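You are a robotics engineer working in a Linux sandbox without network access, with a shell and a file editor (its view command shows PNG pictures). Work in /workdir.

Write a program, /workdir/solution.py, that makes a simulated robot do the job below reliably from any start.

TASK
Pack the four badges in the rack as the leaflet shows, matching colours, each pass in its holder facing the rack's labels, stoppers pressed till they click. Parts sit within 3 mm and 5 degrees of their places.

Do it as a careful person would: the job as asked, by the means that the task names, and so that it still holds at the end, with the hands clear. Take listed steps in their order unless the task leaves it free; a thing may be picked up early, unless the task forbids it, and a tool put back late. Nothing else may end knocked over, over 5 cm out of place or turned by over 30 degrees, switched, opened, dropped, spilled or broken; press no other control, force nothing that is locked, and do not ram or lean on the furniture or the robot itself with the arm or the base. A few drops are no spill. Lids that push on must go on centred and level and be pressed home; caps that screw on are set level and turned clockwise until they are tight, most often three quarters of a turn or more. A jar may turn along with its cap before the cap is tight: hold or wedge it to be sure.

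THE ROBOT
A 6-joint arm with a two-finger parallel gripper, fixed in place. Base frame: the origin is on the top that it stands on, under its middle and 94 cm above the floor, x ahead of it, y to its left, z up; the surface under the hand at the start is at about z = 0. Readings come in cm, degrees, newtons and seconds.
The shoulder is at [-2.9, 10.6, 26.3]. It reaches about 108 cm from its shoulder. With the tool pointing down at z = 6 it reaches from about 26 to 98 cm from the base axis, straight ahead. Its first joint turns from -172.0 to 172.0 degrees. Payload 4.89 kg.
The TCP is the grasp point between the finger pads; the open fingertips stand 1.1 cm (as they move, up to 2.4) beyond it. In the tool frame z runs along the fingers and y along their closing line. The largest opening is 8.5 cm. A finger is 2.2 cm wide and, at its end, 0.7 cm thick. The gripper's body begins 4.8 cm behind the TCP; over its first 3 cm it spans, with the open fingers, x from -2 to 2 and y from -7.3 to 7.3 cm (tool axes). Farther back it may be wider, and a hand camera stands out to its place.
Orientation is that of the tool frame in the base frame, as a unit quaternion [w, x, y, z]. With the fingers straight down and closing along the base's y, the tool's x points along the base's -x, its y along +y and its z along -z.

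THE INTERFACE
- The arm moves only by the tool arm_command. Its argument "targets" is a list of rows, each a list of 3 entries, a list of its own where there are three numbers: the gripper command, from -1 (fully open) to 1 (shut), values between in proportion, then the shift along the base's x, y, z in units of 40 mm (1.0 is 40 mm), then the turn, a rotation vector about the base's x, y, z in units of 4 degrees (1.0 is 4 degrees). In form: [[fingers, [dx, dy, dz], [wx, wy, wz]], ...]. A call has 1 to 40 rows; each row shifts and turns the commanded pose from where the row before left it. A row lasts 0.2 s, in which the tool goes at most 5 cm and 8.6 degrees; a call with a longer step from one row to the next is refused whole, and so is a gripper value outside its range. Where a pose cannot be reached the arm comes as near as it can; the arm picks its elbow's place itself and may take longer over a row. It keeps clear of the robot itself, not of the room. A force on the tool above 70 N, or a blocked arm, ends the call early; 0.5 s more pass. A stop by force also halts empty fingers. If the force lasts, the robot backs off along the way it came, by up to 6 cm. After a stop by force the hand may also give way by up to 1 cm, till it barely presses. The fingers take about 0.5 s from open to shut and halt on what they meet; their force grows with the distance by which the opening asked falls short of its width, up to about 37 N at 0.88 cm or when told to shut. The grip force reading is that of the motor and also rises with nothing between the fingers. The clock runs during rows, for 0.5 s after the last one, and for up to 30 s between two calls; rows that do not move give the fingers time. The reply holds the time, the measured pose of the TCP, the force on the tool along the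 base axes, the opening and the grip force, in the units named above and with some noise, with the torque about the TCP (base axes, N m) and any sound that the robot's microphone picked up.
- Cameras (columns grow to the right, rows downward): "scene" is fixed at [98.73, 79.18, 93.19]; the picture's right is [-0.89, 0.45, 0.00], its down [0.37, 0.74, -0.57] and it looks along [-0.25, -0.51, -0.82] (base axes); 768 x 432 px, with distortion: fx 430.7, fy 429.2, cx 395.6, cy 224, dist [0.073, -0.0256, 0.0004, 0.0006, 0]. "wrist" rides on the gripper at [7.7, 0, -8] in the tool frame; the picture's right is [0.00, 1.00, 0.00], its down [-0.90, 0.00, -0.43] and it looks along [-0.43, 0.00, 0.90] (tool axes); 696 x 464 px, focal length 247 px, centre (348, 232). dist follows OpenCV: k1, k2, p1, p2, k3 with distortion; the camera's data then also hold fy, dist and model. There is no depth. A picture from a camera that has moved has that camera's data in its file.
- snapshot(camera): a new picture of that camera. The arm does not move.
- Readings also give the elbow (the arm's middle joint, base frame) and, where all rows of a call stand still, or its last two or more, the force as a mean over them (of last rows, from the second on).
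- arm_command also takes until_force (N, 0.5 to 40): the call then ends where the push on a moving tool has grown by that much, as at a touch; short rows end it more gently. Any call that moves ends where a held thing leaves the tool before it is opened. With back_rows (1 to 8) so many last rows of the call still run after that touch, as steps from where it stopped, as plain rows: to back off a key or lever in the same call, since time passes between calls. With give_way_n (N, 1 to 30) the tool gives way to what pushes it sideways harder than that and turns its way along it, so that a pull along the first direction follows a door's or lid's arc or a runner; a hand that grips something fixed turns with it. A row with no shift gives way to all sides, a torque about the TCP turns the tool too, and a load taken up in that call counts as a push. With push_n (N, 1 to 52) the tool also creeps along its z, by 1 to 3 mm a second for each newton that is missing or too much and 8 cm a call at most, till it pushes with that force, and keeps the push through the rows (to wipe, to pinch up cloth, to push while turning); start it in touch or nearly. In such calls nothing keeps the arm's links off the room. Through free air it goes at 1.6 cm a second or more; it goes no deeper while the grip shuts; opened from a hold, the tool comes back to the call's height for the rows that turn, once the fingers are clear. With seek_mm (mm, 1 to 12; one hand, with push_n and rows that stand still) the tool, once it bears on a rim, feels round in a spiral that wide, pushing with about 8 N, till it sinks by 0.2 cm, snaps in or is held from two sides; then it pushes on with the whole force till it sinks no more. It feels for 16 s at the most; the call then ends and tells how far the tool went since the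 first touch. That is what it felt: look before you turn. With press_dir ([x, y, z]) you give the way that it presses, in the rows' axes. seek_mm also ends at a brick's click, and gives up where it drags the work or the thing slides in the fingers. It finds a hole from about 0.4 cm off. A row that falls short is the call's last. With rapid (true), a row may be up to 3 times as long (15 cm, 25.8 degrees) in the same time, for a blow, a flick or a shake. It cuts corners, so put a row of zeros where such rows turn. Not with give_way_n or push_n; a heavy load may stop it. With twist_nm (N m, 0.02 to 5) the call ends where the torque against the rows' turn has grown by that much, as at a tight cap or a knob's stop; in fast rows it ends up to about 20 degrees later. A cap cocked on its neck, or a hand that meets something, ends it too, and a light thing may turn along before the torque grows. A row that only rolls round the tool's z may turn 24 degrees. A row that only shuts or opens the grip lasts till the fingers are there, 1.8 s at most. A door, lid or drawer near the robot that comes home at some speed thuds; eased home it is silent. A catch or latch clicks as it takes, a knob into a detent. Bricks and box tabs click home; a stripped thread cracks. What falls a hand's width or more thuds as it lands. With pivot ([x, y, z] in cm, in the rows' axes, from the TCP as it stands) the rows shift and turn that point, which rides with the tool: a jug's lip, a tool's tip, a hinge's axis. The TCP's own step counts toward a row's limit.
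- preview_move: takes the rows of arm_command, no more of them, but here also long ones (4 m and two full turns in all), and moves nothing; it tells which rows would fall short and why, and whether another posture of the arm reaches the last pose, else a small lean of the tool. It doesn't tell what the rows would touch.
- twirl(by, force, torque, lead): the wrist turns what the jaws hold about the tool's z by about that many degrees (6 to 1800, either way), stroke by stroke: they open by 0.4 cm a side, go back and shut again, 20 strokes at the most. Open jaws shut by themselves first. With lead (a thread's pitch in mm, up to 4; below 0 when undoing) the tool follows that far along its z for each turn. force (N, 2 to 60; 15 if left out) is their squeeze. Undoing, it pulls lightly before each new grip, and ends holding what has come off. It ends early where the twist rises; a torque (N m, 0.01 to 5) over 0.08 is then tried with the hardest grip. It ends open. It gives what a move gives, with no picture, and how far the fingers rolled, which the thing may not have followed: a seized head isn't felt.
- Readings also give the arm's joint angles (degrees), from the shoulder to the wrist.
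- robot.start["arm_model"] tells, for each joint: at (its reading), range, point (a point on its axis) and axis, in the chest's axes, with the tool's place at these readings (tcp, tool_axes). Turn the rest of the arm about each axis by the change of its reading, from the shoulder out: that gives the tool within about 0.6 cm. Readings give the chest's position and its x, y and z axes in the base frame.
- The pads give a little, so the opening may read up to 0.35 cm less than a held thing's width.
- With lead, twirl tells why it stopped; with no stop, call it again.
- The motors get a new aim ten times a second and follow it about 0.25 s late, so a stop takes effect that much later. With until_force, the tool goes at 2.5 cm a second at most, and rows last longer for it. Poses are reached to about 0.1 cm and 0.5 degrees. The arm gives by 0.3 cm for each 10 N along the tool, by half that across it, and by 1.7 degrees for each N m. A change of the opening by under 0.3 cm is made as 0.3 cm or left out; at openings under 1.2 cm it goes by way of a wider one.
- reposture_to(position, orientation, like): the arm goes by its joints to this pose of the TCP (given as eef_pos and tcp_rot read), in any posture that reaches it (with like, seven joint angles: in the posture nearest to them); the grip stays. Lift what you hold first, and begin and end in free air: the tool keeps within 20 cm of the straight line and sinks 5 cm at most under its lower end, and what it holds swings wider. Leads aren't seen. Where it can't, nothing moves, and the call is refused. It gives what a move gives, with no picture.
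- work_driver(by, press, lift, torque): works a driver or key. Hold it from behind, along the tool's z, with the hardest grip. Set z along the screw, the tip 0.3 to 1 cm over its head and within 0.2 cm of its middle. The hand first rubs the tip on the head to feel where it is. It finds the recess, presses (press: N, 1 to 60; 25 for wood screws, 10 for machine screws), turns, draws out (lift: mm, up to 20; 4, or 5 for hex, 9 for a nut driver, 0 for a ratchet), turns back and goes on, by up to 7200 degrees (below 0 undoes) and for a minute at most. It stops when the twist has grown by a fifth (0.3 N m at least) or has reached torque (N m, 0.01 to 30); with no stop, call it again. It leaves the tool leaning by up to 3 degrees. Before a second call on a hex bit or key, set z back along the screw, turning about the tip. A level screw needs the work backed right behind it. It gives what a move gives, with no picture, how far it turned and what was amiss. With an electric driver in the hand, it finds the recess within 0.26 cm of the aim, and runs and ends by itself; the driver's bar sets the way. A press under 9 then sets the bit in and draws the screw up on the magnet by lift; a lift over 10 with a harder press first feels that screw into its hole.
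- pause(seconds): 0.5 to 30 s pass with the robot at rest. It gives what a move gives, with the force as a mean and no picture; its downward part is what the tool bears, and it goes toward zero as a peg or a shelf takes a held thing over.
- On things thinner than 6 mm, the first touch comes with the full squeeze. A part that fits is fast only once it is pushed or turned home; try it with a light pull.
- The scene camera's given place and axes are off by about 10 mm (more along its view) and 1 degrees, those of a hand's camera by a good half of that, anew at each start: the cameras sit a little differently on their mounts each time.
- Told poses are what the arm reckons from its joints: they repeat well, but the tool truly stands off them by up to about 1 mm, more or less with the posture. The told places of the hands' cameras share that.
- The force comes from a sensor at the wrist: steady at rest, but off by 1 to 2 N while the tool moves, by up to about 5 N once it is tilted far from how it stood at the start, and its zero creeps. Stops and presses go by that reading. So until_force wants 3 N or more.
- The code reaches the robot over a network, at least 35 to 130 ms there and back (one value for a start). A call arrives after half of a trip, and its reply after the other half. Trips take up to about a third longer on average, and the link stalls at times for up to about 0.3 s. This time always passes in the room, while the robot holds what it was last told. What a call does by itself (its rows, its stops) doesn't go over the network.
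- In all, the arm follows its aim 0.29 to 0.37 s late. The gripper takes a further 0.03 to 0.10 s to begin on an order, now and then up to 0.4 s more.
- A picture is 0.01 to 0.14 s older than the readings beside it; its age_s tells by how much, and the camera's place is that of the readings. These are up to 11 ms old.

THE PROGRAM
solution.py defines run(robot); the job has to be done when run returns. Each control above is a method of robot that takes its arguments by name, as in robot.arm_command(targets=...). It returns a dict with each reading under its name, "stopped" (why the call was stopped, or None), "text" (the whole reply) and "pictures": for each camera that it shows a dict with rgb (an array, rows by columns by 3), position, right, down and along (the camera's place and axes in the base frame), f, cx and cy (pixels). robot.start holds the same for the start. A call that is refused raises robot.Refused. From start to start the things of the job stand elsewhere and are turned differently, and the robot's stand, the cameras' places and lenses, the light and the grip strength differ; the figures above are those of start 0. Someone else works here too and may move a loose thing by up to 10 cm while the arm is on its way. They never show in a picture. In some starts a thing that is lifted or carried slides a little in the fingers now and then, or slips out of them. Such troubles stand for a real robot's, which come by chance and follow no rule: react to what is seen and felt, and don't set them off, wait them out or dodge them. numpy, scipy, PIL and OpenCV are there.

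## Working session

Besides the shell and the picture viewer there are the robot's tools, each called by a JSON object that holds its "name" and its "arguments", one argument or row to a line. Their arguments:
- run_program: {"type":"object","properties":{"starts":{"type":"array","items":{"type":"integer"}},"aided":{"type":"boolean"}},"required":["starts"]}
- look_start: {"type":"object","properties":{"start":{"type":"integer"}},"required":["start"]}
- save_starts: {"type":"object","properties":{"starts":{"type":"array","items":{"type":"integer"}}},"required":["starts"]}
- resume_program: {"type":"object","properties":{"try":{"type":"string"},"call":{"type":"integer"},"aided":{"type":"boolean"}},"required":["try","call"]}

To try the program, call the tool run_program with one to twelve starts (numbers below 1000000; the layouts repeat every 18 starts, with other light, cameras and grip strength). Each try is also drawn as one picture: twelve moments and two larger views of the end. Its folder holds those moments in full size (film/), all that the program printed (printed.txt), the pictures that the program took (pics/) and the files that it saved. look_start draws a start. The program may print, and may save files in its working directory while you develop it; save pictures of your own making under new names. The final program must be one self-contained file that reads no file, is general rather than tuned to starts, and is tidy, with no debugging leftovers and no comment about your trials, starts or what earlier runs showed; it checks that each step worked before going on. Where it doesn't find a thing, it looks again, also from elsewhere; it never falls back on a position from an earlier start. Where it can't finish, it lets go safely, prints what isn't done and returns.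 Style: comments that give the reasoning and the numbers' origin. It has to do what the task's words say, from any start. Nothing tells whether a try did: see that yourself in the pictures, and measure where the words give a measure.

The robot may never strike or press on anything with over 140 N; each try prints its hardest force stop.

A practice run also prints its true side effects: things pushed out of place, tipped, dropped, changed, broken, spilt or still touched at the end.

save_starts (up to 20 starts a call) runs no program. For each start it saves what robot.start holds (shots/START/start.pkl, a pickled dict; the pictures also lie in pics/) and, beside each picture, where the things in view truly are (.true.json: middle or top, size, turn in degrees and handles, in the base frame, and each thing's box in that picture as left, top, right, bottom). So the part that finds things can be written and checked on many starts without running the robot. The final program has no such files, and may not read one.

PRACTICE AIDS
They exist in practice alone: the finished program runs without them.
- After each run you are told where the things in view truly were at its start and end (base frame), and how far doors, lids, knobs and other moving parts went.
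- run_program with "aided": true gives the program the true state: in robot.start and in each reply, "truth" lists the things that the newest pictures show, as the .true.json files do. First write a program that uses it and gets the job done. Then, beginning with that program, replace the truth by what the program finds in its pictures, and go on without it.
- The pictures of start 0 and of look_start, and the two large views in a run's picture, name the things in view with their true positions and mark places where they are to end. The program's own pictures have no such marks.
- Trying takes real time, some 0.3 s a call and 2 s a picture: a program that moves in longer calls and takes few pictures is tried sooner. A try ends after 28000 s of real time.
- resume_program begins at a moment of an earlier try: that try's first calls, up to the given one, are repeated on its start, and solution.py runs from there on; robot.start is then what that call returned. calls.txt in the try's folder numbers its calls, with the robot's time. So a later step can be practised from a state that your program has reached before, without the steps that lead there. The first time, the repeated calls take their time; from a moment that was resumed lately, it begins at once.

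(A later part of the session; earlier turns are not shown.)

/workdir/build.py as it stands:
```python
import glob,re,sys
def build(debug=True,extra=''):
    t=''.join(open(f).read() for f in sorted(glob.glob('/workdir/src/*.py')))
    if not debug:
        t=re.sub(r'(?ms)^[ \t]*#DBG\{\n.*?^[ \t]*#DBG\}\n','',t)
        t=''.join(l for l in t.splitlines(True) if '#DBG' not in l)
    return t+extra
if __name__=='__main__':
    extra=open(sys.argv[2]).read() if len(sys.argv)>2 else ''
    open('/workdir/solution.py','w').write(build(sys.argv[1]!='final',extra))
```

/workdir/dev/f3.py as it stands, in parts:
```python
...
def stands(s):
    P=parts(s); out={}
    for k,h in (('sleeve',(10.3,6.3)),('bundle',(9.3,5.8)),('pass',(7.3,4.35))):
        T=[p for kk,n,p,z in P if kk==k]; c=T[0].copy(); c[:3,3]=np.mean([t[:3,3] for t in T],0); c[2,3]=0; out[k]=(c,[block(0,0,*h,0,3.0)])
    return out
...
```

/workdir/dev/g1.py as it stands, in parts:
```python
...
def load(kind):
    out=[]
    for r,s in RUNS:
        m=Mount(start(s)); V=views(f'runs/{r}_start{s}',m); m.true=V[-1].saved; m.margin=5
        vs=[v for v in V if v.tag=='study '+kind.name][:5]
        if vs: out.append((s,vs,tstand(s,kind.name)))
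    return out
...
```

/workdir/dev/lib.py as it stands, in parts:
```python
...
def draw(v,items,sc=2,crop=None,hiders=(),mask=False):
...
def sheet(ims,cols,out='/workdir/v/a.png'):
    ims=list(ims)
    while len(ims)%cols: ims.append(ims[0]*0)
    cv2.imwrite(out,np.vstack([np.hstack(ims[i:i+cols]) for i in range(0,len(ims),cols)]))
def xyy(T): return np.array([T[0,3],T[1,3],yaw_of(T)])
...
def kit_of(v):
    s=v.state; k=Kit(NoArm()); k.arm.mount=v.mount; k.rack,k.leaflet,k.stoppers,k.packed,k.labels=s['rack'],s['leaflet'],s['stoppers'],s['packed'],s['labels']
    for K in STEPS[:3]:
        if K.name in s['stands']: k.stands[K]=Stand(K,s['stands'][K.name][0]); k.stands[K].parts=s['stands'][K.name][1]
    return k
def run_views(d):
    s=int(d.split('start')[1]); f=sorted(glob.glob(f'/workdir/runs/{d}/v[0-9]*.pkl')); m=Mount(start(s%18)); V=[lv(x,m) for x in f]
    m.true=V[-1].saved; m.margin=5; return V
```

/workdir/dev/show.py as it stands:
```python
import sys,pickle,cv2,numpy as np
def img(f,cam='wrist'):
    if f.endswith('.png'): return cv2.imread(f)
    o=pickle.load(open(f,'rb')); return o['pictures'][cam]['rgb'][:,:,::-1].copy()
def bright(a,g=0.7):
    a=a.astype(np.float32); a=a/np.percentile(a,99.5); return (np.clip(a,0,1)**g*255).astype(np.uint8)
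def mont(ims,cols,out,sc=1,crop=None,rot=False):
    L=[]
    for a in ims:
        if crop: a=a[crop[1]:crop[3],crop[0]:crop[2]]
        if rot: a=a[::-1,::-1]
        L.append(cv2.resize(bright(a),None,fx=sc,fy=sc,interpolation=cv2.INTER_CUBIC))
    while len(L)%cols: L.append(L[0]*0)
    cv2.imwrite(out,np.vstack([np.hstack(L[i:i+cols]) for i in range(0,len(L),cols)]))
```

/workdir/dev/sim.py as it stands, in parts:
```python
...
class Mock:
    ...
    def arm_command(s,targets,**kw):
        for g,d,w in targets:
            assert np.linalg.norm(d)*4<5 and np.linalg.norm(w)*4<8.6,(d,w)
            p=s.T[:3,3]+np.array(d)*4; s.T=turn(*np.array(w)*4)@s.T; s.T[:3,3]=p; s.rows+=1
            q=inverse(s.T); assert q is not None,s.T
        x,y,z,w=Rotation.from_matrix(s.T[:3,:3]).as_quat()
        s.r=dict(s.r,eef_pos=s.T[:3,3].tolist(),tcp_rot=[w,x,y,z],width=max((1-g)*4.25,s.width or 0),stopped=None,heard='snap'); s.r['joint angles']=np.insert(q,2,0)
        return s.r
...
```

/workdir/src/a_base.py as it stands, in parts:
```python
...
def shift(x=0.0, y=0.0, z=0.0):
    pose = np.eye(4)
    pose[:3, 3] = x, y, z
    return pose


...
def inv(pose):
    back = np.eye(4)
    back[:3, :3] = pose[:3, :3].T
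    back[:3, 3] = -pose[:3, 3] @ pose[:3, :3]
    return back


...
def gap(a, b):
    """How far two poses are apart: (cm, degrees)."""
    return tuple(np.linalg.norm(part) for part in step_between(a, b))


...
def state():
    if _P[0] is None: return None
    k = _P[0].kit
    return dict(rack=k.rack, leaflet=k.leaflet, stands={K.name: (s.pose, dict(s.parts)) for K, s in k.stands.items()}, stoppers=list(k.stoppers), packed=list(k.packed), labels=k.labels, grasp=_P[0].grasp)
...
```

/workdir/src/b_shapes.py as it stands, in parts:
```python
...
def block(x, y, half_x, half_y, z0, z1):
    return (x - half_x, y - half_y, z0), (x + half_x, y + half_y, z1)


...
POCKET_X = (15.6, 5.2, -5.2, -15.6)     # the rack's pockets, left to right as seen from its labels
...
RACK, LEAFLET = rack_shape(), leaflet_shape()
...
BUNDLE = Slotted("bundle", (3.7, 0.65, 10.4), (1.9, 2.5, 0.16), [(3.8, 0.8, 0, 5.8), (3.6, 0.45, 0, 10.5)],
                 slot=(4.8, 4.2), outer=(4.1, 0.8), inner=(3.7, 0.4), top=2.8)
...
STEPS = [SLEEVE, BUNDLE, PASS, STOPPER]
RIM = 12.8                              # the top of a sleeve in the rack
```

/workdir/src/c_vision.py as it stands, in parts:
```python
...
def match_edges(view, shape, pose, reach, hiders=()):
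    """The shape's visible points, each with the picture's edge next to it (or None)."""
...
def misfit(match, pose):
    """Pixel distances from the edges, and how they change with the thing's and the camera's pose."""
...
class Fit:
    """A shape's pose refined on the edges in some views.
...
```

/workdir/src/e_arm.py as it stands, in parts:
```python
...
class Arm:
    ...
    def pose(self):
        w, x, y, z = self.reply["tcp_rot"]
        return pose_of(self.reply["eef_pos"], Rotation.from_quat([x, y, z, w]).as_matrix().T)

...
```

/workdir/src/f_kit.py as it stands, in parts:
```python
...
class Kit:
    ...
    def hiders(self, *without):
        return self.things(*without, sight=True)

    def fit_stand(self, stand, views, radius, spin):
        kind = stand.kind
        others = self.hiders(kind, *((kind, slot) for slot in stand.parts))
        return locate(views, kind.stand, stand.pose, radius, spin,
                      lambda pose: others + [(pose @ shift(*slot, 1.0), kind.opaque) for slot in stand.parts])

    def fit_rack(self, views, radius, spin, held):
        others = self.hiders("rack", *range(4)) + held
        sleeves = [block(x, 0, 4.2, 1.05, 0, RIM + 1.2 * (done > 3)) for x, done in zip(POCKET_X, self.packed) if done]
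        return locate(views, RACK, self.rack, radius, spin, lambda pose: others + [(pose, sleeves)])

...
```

```bash
cd /workdir; grep -n "" runs/023_start7/log.txt | grep -v " lag " | awk '/== take sleeve/{c++} c==1' | tail -n +9 | cut -c1-170 | sed 's/, /,/g' | head -64; cd dev; cat > s4.py <<'E'
from lib import *
import os; os.chdir('/tmp')
V=run_views('023_start7'); R=V[20].state['rack']
sheet([draw(V[n],[(RACK,R)],1) for n in (51,52,55,17)],2)
E
python s4.py
```

```text
90:  cmd 2  89.5 [88.08,15.35,12.47] F [-0.1,-0.3,1.0] [0.02,0.0,0.01] w 2.09 29.1  
92:look 18 gripped sleeve [88.08,15.33,12.5]
93:TRUE gripped clear badge sleeve off [-0.09,0.08,-0.0] yaw 179.8 tilt 0 [1.0,12.6]
94:  cmd 11  92.7 [88.01,15.37,25.98] F [0.4,-0.1,-1.0] [0.01,0.05,0.0] w 2.09 28.5  
96:  cmd 8  95.2 [85.38,35.1,26.37] F [0.0,-0.2,-0.3] [0.03,0.0,0.01] w 2.09 29.0  
98:look 19 over pocket [85.4,35.06,26.41]
99:TRUE carried clear badge sleeve off [-0.18,0.07,0.0] yaw 179.9 tilt 0 [14.9,26.5]
100:rack [0.61,-0.01,-0.03] 0.81
101:  cmd 7  98.1 [85.86,34.59,17.51] F [0.3,-0.7,0.1] [0.1,0.05,0.0] w 2.09 28.8  
103:   foot (0,0,6.0) [-0.03,-0.05,6.04]
104:  cmd 22 {'until_force': 4} 102.0 [85.87,34.63,15.47] F [0.3,-0.5,1.1] [0.08,0.03,0.0] w 2.09 28.6 stopped in row 16: touch 
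105:   foot (0,0,3.0) [-0.01,-0.09,4.0]
106:  cmd 2  103.1 [85.83,34.61,16.7] F [0.5,-0.3,-0.2] [0.04,0.08,-0.01] w 2.09 29.1  
108:  cmd 2  104.2 [85.15,33.99,17.46] F [0.2,-0.3,0.0] [0.05,0.06,0.0] w 2.09 29.2  
110:   foot (0,0.9,6.0) [0.05,0.87,5.99]
111:  cmd 18 {'until_force': 4} 108.2 [85.17,34.02,15.48] F [0.4,-0.7,1.2] [0.06,0.06,-0.01] w 2.09 29.5 stopped in row 17: touch 
112:   foot (0,0.9,3.6) [0.05,0.84,4.01]
113:! gauge 0.01
114:  cmd 2  109.3 [85.17,33.99,16.4] F [-0.1,-0.5,-0.3] [0.07,0.01,-0.01] w 2.09 28.8  
116:  cmd 2  110.4 [85.81,34.62,17.43] F [0.2,-0.6,-0.6] [0.08,0.02,-0.01] w 2.09 29.3  
118:   foot (0,0,6.0) [0.02,-0.04,5.96]
119:  cmd 21 {'until_force': 4} 114.2 [85.85,34.63,15.46] F [0.2,0.1,1.0] [-0.04,0.02,0.0] w 2.09 29.3 stopped in row 15: touch 
120:   foot (0,0,3.0) [0.0,-0.07,3.99]
121:  cmd 2  115.3 [85.8,34.65,16.65] F [-0.2,-0.6,-0.6] [0.08,-0.02,-0.01] w 2.09 28.8  
123:  cmd 2  116.4 [85.6,34.86,17.47] F [0.0,-0.5,-0.4] [0.08,0.01,0.0] w 2.09 29.0  
125:   foot (0.3,0,6.0) [0.34,-0.06,6.0]
126:  cmd 22 {'until_force': 4} 120.6 [85.57,34.88,15.34] F [0.0,-0.1,0.1] [0.03,0.05,0.0] w 2.09 28.9 stopped in row 18: touch 
127:   foot (0.3,0,3.0) [0.38,-0.05,3.87]
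128:  cmd 2  121.7 [85.58,34.79,16.56] F [0.3,0.1,-0.6] [-0.01,0.04,0.01] w 2.09 28.8  
130:  cmd 2  122.8 [86.03,34.37,17.46] F [0.0,0.0,-0.8] [0.0,-0.01,-0.01] w 2.09 28.8  
132:   foot (-0.3,0,6.0) [-0.31,-0.02,5.99]
133:  cmd 21 {'until_force': 4} 126.8 [86.04,34.42,15.49] F [0.0,-0.1,0.5] [0.02,0.01,0.01] w 2.09 28.6 stopped in row 17: touch 
134:   foot (-0.3,0,3.0) [-0.28,-0.06,4.02]
135:  cmd 2  127.9 [86.03,34.38,16.65] F [0.3,-0.5,-0.7] [0.06,0.04,-0.01] w 2.09 28.7  
137:  cmd 2  129.0 [85.71,34.48,17.5] F [0.1,0.2,-0.9] [-0.02,0.01,-0.01] w 2.09 28.8  
139:   foot (0,0.2,6.0) [-0.0,0.13,6.03]
140:  cmd 21 {'until_force': 4} 132.7 [85.68,34.51,15.46] F [0.2,-0.4,0.6] [0.05,0.03,0.01] w 2.09 28.1 stopped in row 15: touch 
141:   foot (0,0.2,3.0) [0.04,0.13,3.99]
142:  cmd 2  133.8 [85.68,34.48,16.69] F [-0.1,-0.2,-0.1] [0.03,-0.02,-0.01] w 2.09 28.9  
144:  cmd 2  134.9 [85.93,34.74,17.51] F [0.0,-0.3,-0.4] [0.05,-0.01,-0.01] w 2.09 29.1  
146:   foot (0,-0.2,6.0) [0.02,-0.21,6.04]
147:  cmd 22 {'until_force': 4} 138.8 [85.97,34.76,15.5] F [0.0,0.0,0.5] [-0.05,-0.01,0.0] w 2.09 28.7 stopped in row 16: touch 
148:   foot (0,-0.2,3.0) [0.01,-0.25,4.03]
149:  cmd 2  139.9 [85.94,34.78,16.68] F [0.0,-0.2,-0.3] [0.04,0.0,-0.01] w 2.09 28.6  
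151:  cmd 2  141.0 [85.35,35.08,17.45] F [0.4,-0.4,-0.1] [0.06,0.06,-0.02] w 2.09 29.1  
153:   foot (0.6,0,6.0) [0.67,-0.04,5.98]
154:  cmd 21 {'until_force': 4} 145.9 [85.39,35.07,14.49] F [0.1,-0.1,0.4] [0.01,0.01,0.01] w 2.09 28.8  
156:   foot (0.6,0,3.0) [0.64,-0.06,3.02]
157:  cmd 14 {'until_force': 12} 149.3 [85.48,35.02,12.72] F [-0.3,0.5,1.1] [0.05,0.07,0.01] w 2.09 28.8 stopped in row 14: touch 
158:   foot (0.3,0,0.6) [0.64,-0.1,1.25]
159:  cmd 2  150.6 [85.48,35.03,12.72] F [0.3,-0.1,0.4] [0.01,0.05,0.0] w 4.48 0.0  
161:  cmd 4  152.2 [85.51,35.03,18.31] F [0.4,-0.2,-0.3] [0.03,0.06,-0.01] w 4.48 0.1  
163:  cmd 2  153.5 [85.51,35.03,18.3] F [0.3,0.0,-0.3] [-0.02,0.05,0.0] w 1.22 0.1  
165:  cmd 16 {'until_force': 12} 157.4 [85.54,35.08,15.17] F [-1.0,-0.1,8.8] [-0.01,0.04,-0.01] w 1.22 0.1  
167:   pressed 12.73 None
168:  cmd 3  158.7 [85.51,35.02,18.28] F [-0.1,-0.5,-0.1] [0.06,-0.02,0.0] w 1.22 0.0  
170:look 20 placed sleeve [85.51,34.98,18.31]
171:TRUE placed False clear badge sleeve off [0.48,0.0,0.0] yaw 179.9 tilt 0 [1.2,12.8]
```

View /workdir/v/a.png

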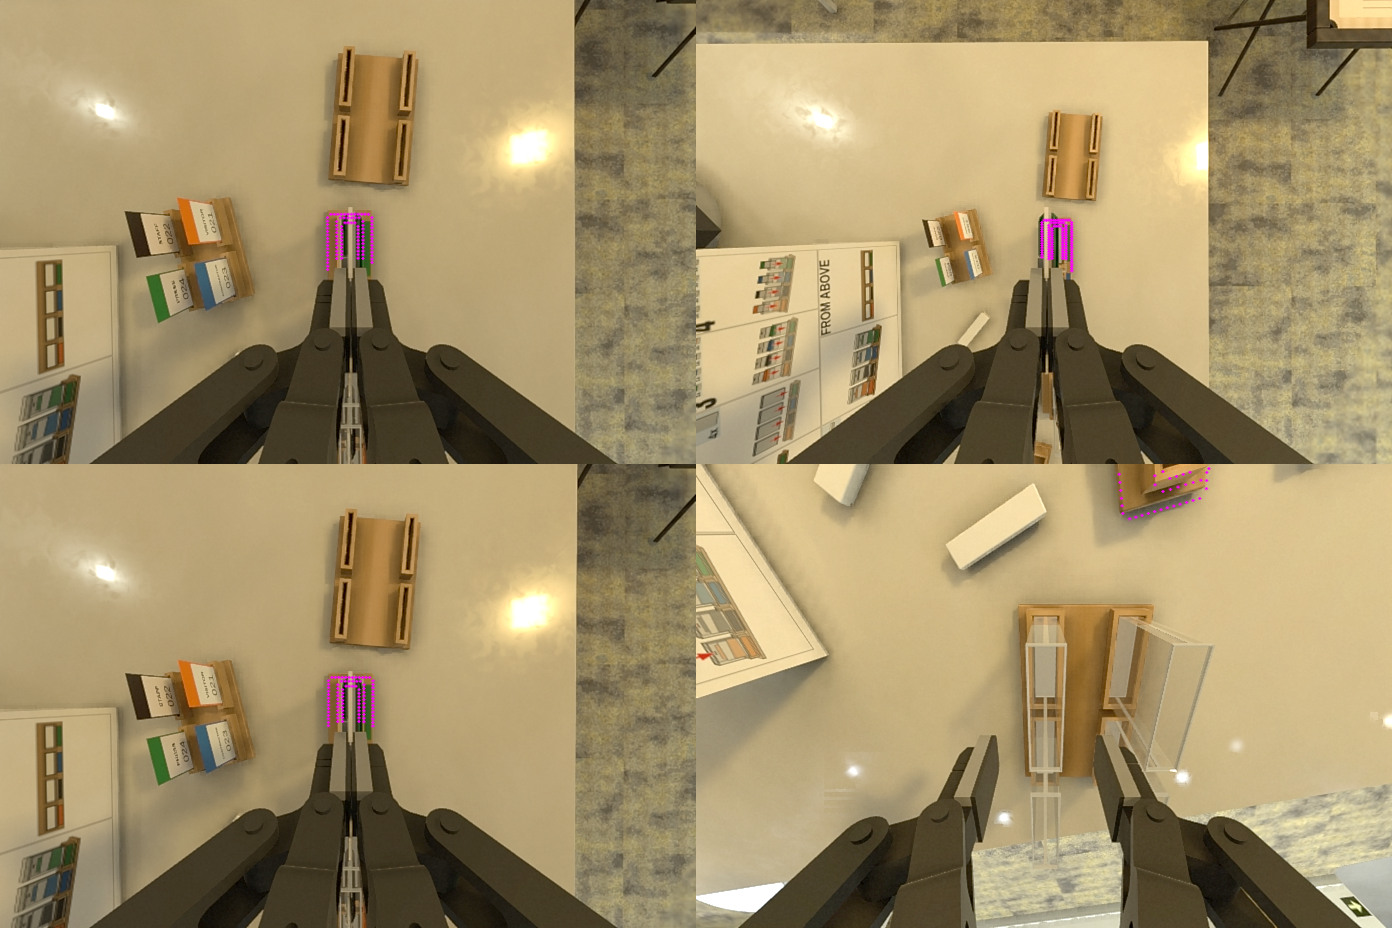

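```bash
cd /workdir/dev; cat > s5.py <<'E'
from lib import *
import os; os.chdir('/tmp')
for run in ('023_start7','022_start0'):
    V=run_views(run); R=V[16].state['rack']; print(run)
    for n,v in enumerate(V):
        if v.tag=='over pocket' and v.tool[2,3]<35:
            k=kit_of(v); k.rack=R; kind=STEPS[min(k.packed)]
            held=[(v.tool@inv(v.state['grasp']),[block(0,0,kind.size[0],kind.size[1]+.2,-.5,kind.size[2])])]
            H=k.hiders('rack',*range(4))+held+[(R,[block(x,0,4.2,1.05,0,RIM+1.2*(d>3)) for x,d in zip(POCKET_X,k.packed) if d])]
            f=Fit([v],RACK,R,hiders=H); g=k.fit_rack([v],1.5,3,held)
            al=np.concatenate([np.abs(m.tangents[:,0])>.7 for m in f.matches])
            print(n,kind.name[:2],xyy(inv(R)@f.pose),round(f.support,2),al.sum(),(~al).sum(),'' if gap(f.pose,g.pose)[0]<.1 else f'best {xyy(inv(R)@g.pose)} {g.support:.2f}')
    for n,v in enumerate(V):
        if v.tag=='hover' and min(v.state['packed'])<3:
            k=kit_of(v); kind=STEPS[min(k.packed)]; s=k.stands[kind]
            H=k.hiders(kind,*((kind,sl) for sl in s.parts))+[(s.pose@shift(*sl,1),kind.opaque) for sl in s.parts]
            f=Fit([v],kind.stand,s.pose,hiders=H); g=k.fit_stand(s,[v],1.5,3)
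            if gap(f.pose,g.pose)[0]>.1 or gap(f.pose,s.pose)[0]>.15: print(' stand',n,kind.name,xyy(inv(s.pose)@f.pose),round(f.support,2),f'best {xyy(inv(s.pose)@g.pose)} {g.support:.2f}')
E
python s5.py; grep -v " lag " /workdir/runs/023_start7/log.txt | awk '/== take bundle/{c++} c==3' | tail -n 18 | cut -c1-150 | sed 's/, /,/g'
```

```text
023_start7
19 sl [ 0.   -0.01 -0.05] 0.78 162 40 best [ 0.61 -0.01 -0.03] 0.81
23 sl [-0.01 -0.03 -0.01] 0.8 167 36 
27 sl [-0.03 -0.01 -0.09] 0.78 130 20 best [-0.64 -0.01 -0.12] 0.78
32 sl [-0.04  0.01 -0.05] 0.67 180 4 best [ 0.9   0.01 -0.07] 0.70
39 bu [-0.01 -0.01 -0.01] 0.72 153 17 
43 bu [ 0.02 -0.01 -0.03] 0.77 155 22 
47 bu [-0.02 -0.04 -0.  ] 0.72 179 20 
51 bu [ 0.01 -0.01  0.02] 0.17 32 1 
53 bu [-0.01 -0.01  0.08] 0.17 31 1 
55 bu [ 0.   -0.05  0.1 ] 0.0 30 0 best [-0.87 -0.03  0.16] 0.39
57 bu [-0.    0.08  0.37] 0.0 34 0 best [-0.71  0.08  0.4 ] 0.15
 stand 41 bundle [ 0.04 -0.02 -0.08] 0.49 best [0.11 0.52 0.56] 0.69
 stand 45 bundle [-0.1  -0.26  0.15] 0.84 best [-0.1  -0.26  0.15] 0.84
022_start0
19 sl [-0.01 -0.14 -0.41] 0.85 48 22 
23 sl [ 0.04 -0.03 -0.08] 0.76 125 21 
27 sl [ 0.   -0.01  0.03] 0.75 137 16 
28 sl [ 0.   -0.   -0.02] 0.77 119 21 
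29 sl [ 0.03 -0.03 -0.09] 0.76 139 16 
33 sl [ 0.05  0.01 -0.07] 0.77 135 16 
39 bu [ 0.01 -0.   -0.03] 0.72 159 18 
46 bu [ 0.01 -0.01 -0.03] 0.78 165 21 
50 bu [-0.   -0.02 -0.02] 0.72 186 16 
54 bu [ 0.04 -0.03 -0.14] 0.96 28 18 
60 pa [-0.  0.  0.] 0.72 136 22 
64 pa [-0.02 -0.04  0.08] 0.64 217 21 
68 pa [-0.01 -0.03  0.05] 0.64 227 18 
72 pa [-0.01 -0.02  0.02] 0.64 175 20 
76 st [-0.    0.03  0.12] 0.74 153 16 
80 st [-0.01  0.03  0.08] 0.73 155 18 
84 st [0.01 0.02 0.05] 0.56 141 22 
 stand 41 bundle [-0.01  0.01  0.06] 0.56 best [ 0.11  1.11 -0.1 ] 0.62
 stand 48 bundle [-0.15 -0.02 -0.02] 0.77 best [-0.15 -0.02 -0.02] 0.77
  cmd 12  431.6 [78.08,42.21,27.08] F [0.1,0.4,-0.4] [-0.05,0.04,0.0] w 0.15 22.8  
look 47 over pocket [78.08,42.19,27.09]
TRUE carried black lanyard bundle off [0.07,0.15,0.01] yaw -0.2 tilt 0 [16.1,26.5]
rack [-0.05,-0.03,0.05] 0.72
  cmd 2  433.6 [77.99,42.23,25.83] F [-0.3,-0.1,0.4] [0.01,-0.03,0.0] w 0.15 21.7  
   foot (0,-0.1,14.8) [0.0,-0.1,14.84]
  cmd 22 {'until_force': 4} 438.8 [77.99,42.23,22.85] F [0.1,-0.4,0.7] [0.05,0.02,0.01] w 0.15 22.9  
   foot (0,-0.1,11.8) [0.0,-0.1,11.86]
  cmd 20 {'until_force': 5} 443.4 [77.99,42.22,15.55] F [0.2,-0.1,0.4] [0.01,0.02,0.03] w 0.15 21.9  
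   foot (0,-0.1,4.550000000000001) [0.01,-0.11,4.56]
  cmd 2  444.8 [77.99,42.22,15.55] F [0.0,-0.2,0.6] [0.03,0.01,0.01] w 1.6 0.0  
  cmd 4  446.3 [78.0,42.25,20.44] F [-0.2,0.2,0.4] [-0.04,-0.02,0.0] w 1.6 0.0  
  cmd 2  447.6 [78.0,42.25,20.43] F [-0.3,0.3,0.3] [-0.05,-0.03,0.0] w 0.0 23.8  
  cmd 24 {'until_force': 6} 453.1 [78.0,42.23,14.8] F [0.1,-0.2,0.9] [0.03,0.01,0.01] w 0.0 23.2  
   pressed 12.32 None
  cmd 4  454.6 [77.98,42.26,20.5] F [0.2,-0.1,0.0] [0.02,0.03,0.01] w 0.0 23.2  
look 48 placed bundle [77.98,42.24,20.5]
TRUE placed False black lanyard bundle off [0.44,-0.03,0.0] yaw 0.9 tilt 0 [1.5,11.9]
```

```bash
cd /workdir; head -5 runs/023_start7/calls.txt | cut -c1-200; grep -n "44[0-9]\.[0-9]" runs/023_start7/calls.txt | cut -c1-160 | head; cd dev; cat > s6.py <<'E'
from lib import *
import os; os.chdir('/tmp')
ims=[]
for run,ns in (('023_start7',(41,)),('022_start0',(41,))):
    V=run_views(run)
    for n in ns:
        v=V[n]; k=kit_of(v); kind=BUNDLE; s=k.stands[kind]
        H=k.hiders(kind,*((kind,sl) for sl in s.parts))+[(s.pose@shift(*sl,1),kind.opaque) for sl in s.parts]
        ims.append(draw(v,[(kind.stand,s.pose)],2,(170,0,520,330),H))
sheet(ims,2)
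E
python s6.py
```

```text
1 1.7 s arm_command
2 4.8 s arm_command
3 4.9 s snapshot
4 7.7 s arm_command
5 7.9 s snapshot
208:208 443.4 s arm_command
209:209 444.8 s arm_command
210:210 446.3 s arm_command
211:211 447.6 s arm_command
```

View /workdir/v/a.png

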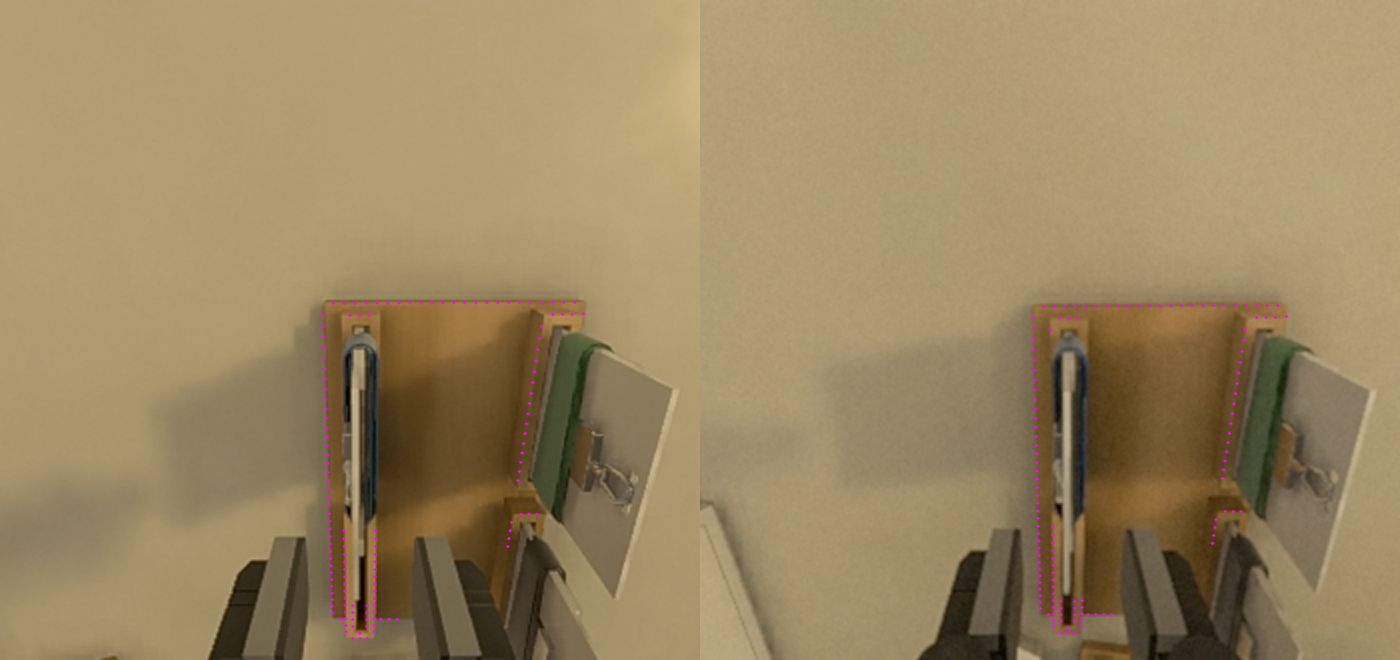

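```bash
cd /workdir/dev; cat > s7.py <<'E'
from lib import *
import os; os.chdir('/tmp')
res=collections.defaultdict(list)
for run in ('023_start7','022_start0'):
    V=run_views(run)
    for n,v in enumerate(V):
        if v.tag=='hover' and min(v.state['packed'])<3:
            k=kit_of(v); kind=STEPS[min(k.packed)]; s=k.stands[kind]
            H=k.hiders(kind,*((kind,sl) for sl in s.parts))+[(s.pose@shift(*sl,1),kind.opaque) for sl in s.parts]
            f=Fit([v],kind.stand,s.pose,hiders=H); m=match_edges(v,kind.stand,f.pose,3,H); e,sl=misfit(m,f.pose)
            for p,t,ee,s_,w in zip(m.points,m.tangents,e,sl,m.weight):
                ax=1 if abs(t[0])>.7 else 0
                if p[2]==1: name,c='base',0
                else:
                    c=np.sign(p[ax])*abs(kind.slots[0][ax]); d=abs(p[ax]-c); name=f'{d:.2f}'
                if w>.5: res[kind.name,name,'xy'[ax]].append(-ee/s_[ax]*np.sign(p[ax]-c))
for k,r in sorted(res.items()): print(k,len(r),np.percentile(r,[15,30,50,70,85]).round(2))
E
python s7.py
cat > /tmp/exp.py <<'E'

def run(robot):
    def t(tag):
        r = robot.snapshot(camera="wrist")
        print(tag, [(x['name'][:6], x['centre'], x['yaw'], x['tilt'], x['foot_top_z']) for x in r['truth'] if 'black' in x['name']], r['eef_pos'])
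    def rows(g, dz, n):
        r = robot.arm_command(targets=[[g, [0, 0, dz / 4], [0, 0, 0]]] * n)
        print('  ', [(x['centre'], x['yaw'], x['tilt']) for x in r.get('truth', []) if 'black' in x['name']], r['width'])
    t('start')
    rows(1 - 1.6 / 4.25, 0, 2); t('opened')
    rows(1 - 1.6 / 4.25, 1.6, 3); t('risen')
E
cd ..; python build.py dbg /tmp/exp.py
```

```text
Traceback (most recent call last):
  File "/workdir/dev/s7.py", line 10, in <module>
    f=Fit([v],kind.stand,s.pose,hiders=H); m=match_edges(v,kind.stand,f.pose,3,H); e,sl=misfit(m,f.pose)
                                                                                        ~~~~~~^^^^^^^^^^
  File "sol", line 397, in misfit
TypeError: cannot unpack non-iterable NoneType object
```

{"name": "resume_program", "arguments": {
  "try": "023_start7",
  "call": 208,
  "aided": true
}}

```text
start 7: the program crashed; ended at 444 s after 1 calls; force stops 0; side effects: pack bundle black is still touched; picture: runs/024_start7/film.png
truly, at the start (base frame, cm): clear badge sleeve middle [100.0, 10.1, 6.8], turned 121.0 degrees; orange lanyard bundle middle [52.5, 66.6, 6.2], turned 130.0 degrees; visitor pass middle [47.7, 46.7, 5.3], turned 149.0 degrees; clear badge sleeve middle [94.5, 19.2, 6.8], turned 121.0 degrees; black lanyard bundle middle [59.0, 71.9, 6.2], turned 130.0 degrees; staff pass middle [44.6, 41.5, 5.3], turned 149.0 degrees; clear badge sleeve middle [93.5, 6.2, 6.8], turned 121.0 degrees; blue lanyard bundle middle [46.4, 74.0, 6.2], turned 130.0 degrees; contractor pass middle [54.2, 42.8, 5.3], turned 149.0 degrees; clear badge sleeve middle [88.0, 15.3, 6.8], turned 121.0 degrees; green lanyard bundle middle [52.8, 79.3, 6.2], turned 130.0 degrees;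 press pass middle [51.3, 37.9, 5.3], turned 149.0 degrees; sleeve stopper middle [67.7, 22.2, 0.9], turned 81.0 degrees; sleeve stopper middle [63.7, 31.2, 0.9], turned -84.0 degrees; sleeve stopper middle [78.9, 22.5, 0.9], turned -120.0 degrees; sleeve stopper middle [98.4, 42.3, 0.9], turned 50.0 degrees
truly, at the end (base frame, cm): clear badge sleeve middle [63.3, 57.1, 7.0], turned 135.0 degrees; orange lanyard bundle middle [85.6, 34.9, 6.7], turned 135.0 degrees; visitor pass middle [47.7, 46.7, 5.3], turned 149.0 degrees; clear badge sleeve middle [70.6, 49.7, 7.0], turned 135.0 degrees; black lanyard bundle middle [78.0, 42.4, 9.8], turned 135.0 degrees; staff pass middle [44.6, 41.5, 5.3], turned 149.0 degrees; clear badge sleeve middle [78.0, 42.4, 7.0], turned 135.0 degrees; blue lanyard bundle middle [70.9, 49.6, 6.7], turned 135.0 degrees; contractor pass middle [54.2, 42.8, 5.3], turned 149.0 degrees; clear badge sleeve middle [85.4, 35.0, 7.0], turned 135.0 degrees; green lanyard bundle middle [52.6, 79.2, 6.2], turned 130.0 degrees; press pass middle [51.3, 37.9, 5.3], turned 149.0 degrees; sleeve stopper middle [67.7, 22.2, 0.9], turned 81.0 degrees; sleeve stopper middle [63.7, 31.2, 0.9], turned -84.0 degrees; sleeve stopper middle [78.9, 22.5, 0.9], turned -120.0 degrees; sleeve stopper middle [98.4, 42.3, 0.9], turned 50.0 degrees
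Traceback (most recent call last):
  File "solution.py", line 1489, in run
    t('start')
    ~^^^^^^^^^
  File "solution.py", line 1485, in t
    print(tag, [(x['name'][:6], x['centre'], x['yaw'], x['tilt'], x['foot_top_z']) for x in r['truth'] if 'black' in x['name']], r['eef_pos'])
                                                                                                                                 ~^^^^^^^^^^^
KeyError: 'eef_pos'
```

```bash
cd /workdir; sed -i "s/, r\['eef_pos'\])/)/" /tmp/exp.py; python build.py dbg /tmp/exp.py; cd dev; sed -i "s/H); e,sl=misfit(m,f.pose)/H)\n            if not m: continue\n            e,sl=misfit(m,f.pose)/" s7.py; python s7.py
```

```text
('bundle', '0.40', 'y') 243 [-0.18 -0.16 -0.13 -0.09 -0.05]
('bundle', '0.80', 'y') 443 [-0.02 -0.    0.01  0.03  0.05]
('bundle', '3.70', 'x') 18 [-0.16 -0.14 -0.14 -0.1  -0.07]
('bundle', '4.10', 'x') 117 [-0.03 -0.    0.01  0.02  0.04]
('bundle', 'base', 'x') 256 [-0.01  0.    0.01  0.03  0.1 ]
('bundle', 'base', 'y') 454 [-0.03 -0.01  0.01  0.02  0.03]
('pass', '0.12', 'y') 115 [-0.04 -0.01  0.01  0.02  0.03]
('pass', '0.57', 'y') 215 [-0.    0.02  0.04  0.06  0.08]
('pass', '2.85', 'x') 19 [-0.06 -0.03 -0.01  0.02  0.02]
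('pass', '3.30', 'x') 40 [-0.01 -0.    0.01  0.02  0.04]
('pass', 'base', 'x') 85 [-0.    0.    0.01  0.03  0.09]
('pass', 'base', 'y') 166 [-0.03 -0.    0.02  0.04  0.06]
('sleeve', '1.15', 'y') 1024 [-0.15 -0.04  0.    0.05  0.08]
('sleeve', '1.65', 'y') 1134 [-0.01  0.    0.02  0.04  0.1 ]
('sleeve', '4.30', 'x') 218 [-0.07 -0.04 -0.02  0.01  0.06]
('sleeve', '4.80', 'x') 325 [-0.01  0.01  0.03  0.06  0.09]
('sleeve', 'base', 'x') 228 [-0.05 -0.03 -0.01  0.05  0.09]
('sleeve', 'base', 'y') 625 [-0.11 -0.06 -0.    0.03  0.06]
```

{"name": "resume_program", "arguments": {
  "try": "023_start7",
  "call": 208,
  "aided": true
}}

```text
start 7: the program ran to its end; ended at 447 s after 5 calls; force stops 0; side effects: none; picture: runs/025_start7/film.png
truly, at the start (base frame, cm): clear badge sleeve middle [100.0, 10.1, 6.8], turned 121.0 degrees; orange lanyard bundle middle [52.5, 66.6, 6.2], turned 130.0 degrees; visitor pass middle [47.7, 46.7, 5.3], turned 149.0 degrees; clear badge sleeve middle [94.5, 19.2, 6.8], turned 121.0 degrees; black lanyard bundle middle [59.0, 71.9, 6.2], turned 130.0 degrees; staff pass middle [44.6, 41.5, 5.3], turned 149.0 degrees; clear badge sleeve middle [93.5, 6.2, 6.8], turned 121.0 degrees; blue lanyard bundle middle [46.4, 74.0, 6.2], turned 130.0 degrees; contractor pass middle [54.2, 42.8, 5.3], turned 149.0 degrees; clear badge sleeve middle [88.0, 15.3, 6.8], turned 121.0 degrees; green lanyard bundle middle [52.8, 79.3, 6.2], turned 130.0 degrees; press pass middle [51.3, 37.9, 5.3], turned 149.0 degrees; sleeve stopper middle [67.7, 22.2, 0.9], turned 81.0 degrees; sleeve stopper middle [63.7, 31.2, 0.9], turned -84.0 degrees; sleeve stopper middle [78.9, 22.5, 0.9], turned -120.0 degrees; sleeve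 stopper middle [98.4, 42.3, 0.9], turned 50.0 degrees
truly, at the end (base frame, cm): clear badge sleeve middle [63.3, 57.1, 7.0], turned 135.0 degrees; orange lanyard bundle middle [85.6, 34.9, 6.7], turned 135.0 degrees; visitor pass middle [47.7, 46.7, 5.3], turned 149.0 degrees; clear badge sleeve middle [70.6, 49.7, 7.0], turned 135.0 degrees; black lanyard bundle middle [78.2, 42.2, 6.7], turned 135.0 degrees; staff pass middle [44.6, 41.5, 5.3], turned 149.0 degrees; clear badge sleeve middle [78.1, 42.3, 7.0], turned 135.0 degrees; blue lanyard bundle middle [70.9, 49.6, 6.7], turned 135.0 degrees; contractor pass middle [54.2, 42.8, 5.3], turned 149.0 degrees; clear badge sleeve middle [85.4, 35.0, 7.0], turned 135.0 degrees; green lanyard bundle middle [52.6, 79.2, 6.2], turned 130.0 degrees; press pass middle [51.3, 37.9, 5.3], turned 149.0 degrees; sleeve stopper middle [67.7, 22.2, 0.9], turned 81.0 degrees; sleeve stopper middle [63.7, 31.2, 0.9], turned -84.0 degrees; sleeve stopper middle [78.9, 22.5, 0.9], turned -120.0 degrees; sleeve stopper middle [98.4, 42.3, 0.9], turned 50.0 degrees
start [('black ', [78.0, 42.4, 9.8], 135.0, 0, [4.5, 15.0])]
   [([78.2, 42.2, 6.7], 135.0, 0)] 1.6
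opened [('black ', [78.2, 42.2, 6.7], 135.0, 0, [1.5, 11.9])]
   [([78.2, 42.2, 6.7], 135.0, 0)] 1.6
risen [('black ', [78.2, 42.2, 6.7], 135.0, 0, [1.5, 11.9])]
```

```bash
cd /workdir; for r in 019_start4 020_start0 020_start1 020_start6 021_start0 022_start0 023_start7; do echo "$r: $(grep 'TRUE placed.*bundle' runs/$r/log.txt | sed 's/.*off //; s/ tilt.*//; s/, /,/g' | tr '\n' ' ') | $(grep 'TRUE placed.* pass' runs/$r/log.txt | sed 's/.*off //; s/ yaw.*//; s/, /,/g' | tr '\n' ' ')"; done; python - <<'E'
import json
T=json.load(open('/workdir/shots/7/pics/000_scene.true.json'))
print([k for k in T]); 
for t in T['things'][:3]: print(t)
E
grep -h "w 0.1[4-7]" runs/019_start4/log.txt | awk '{print $(NF)}' | sort -n | sed -n '10p'; grep -h "w 0.1[4-7]" runs/020_start1/log.txt | awk '{print $(NF)}' | sort -n | sed -n '10p';  grep -h "w 0.1[4-7]" runs/020_start6/log.txt | awk '{print $(NF)}' | sort -n | sed -n '10p'
```

```text
019_start4: [-0.05,0.01,0.0] yaw -0.4 [0.06,0.1,0.0] yaw -0.0 [-0.24,0.04,0.0] yaw -0.3 [0.06,0.03,0.0] yaw -0.4  | [0.07,0.23,0.02] [0.06,-0.01,0.02] [0.06,0.14,0.02] [0.01,-0.08,0.02] 
020_start0:  | 
020_start1: [-0.05,0.14,0.0] yaw -0.3 [-0.19,0.12,0.0] yaw -0.0 [-0.07,0.14,0.0] yaw -0.1 [-0.17,0.1,0.0] yaw -0.1  | [-0.04,0.11,0.02] [-0.07,0.14,0.02] [-0.09,0.11,0.02] [-0.16,0.12,0.02] 
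020_start6:  | 
021_start0: [-0.03,-0.0,0.0] yaw 0.1  | 
022_start0: [-0.01,-0.1,0.0] yaw 0.0 [-0.02,0.19,0.0] yaw 0.0 [0.1,0.1,0.0] yaw 0.0 [0.05,-0.03,0.0] yaw -0.0  | [0.2,-0.02,0.02] [0.01,0.13,-0.08] [0.2,0.11,0.02] [0.1,-0.1,0.02] 
023_start7: [0.35,0.07,0.0] yaw -0.1 [0.33,0.1,0.0] yaw -0.1 [0.44,-0.03,0.0] yaw 0.9  | 
['time_s', 'things']
{'name': 'clear badge sleeve', 'centre': [100.0, 10.1, 6.8], 'size': [8.4, 2.1, 11.6], 'yaw': 121.0, 'tilt': 0, 'foot_top_z': [1.0, 12.6], 'box': [312, 108, 332, 154]}
{'name': 'orange lanyard bundle', 'centre': [52.5, 66.6, 6.2], 'size': [7.4, 1.3, 10.4], 'yaw': 130.0, 'tilt': 0, 'foot_top_z': [1.0, 11.4], 'box': [477, 303, 509, 349]}
{'name': 'visitor pass', 'centre': [47.7, 46.7, 5.3], 'size': [5.4, 0.1, 8.6], 'yaw': 149.0, 'tilt': 2, 'foot_top_z': [1.0, 9.6], 'box': [495, 237, 523, 263]}
25.9
25.0
```

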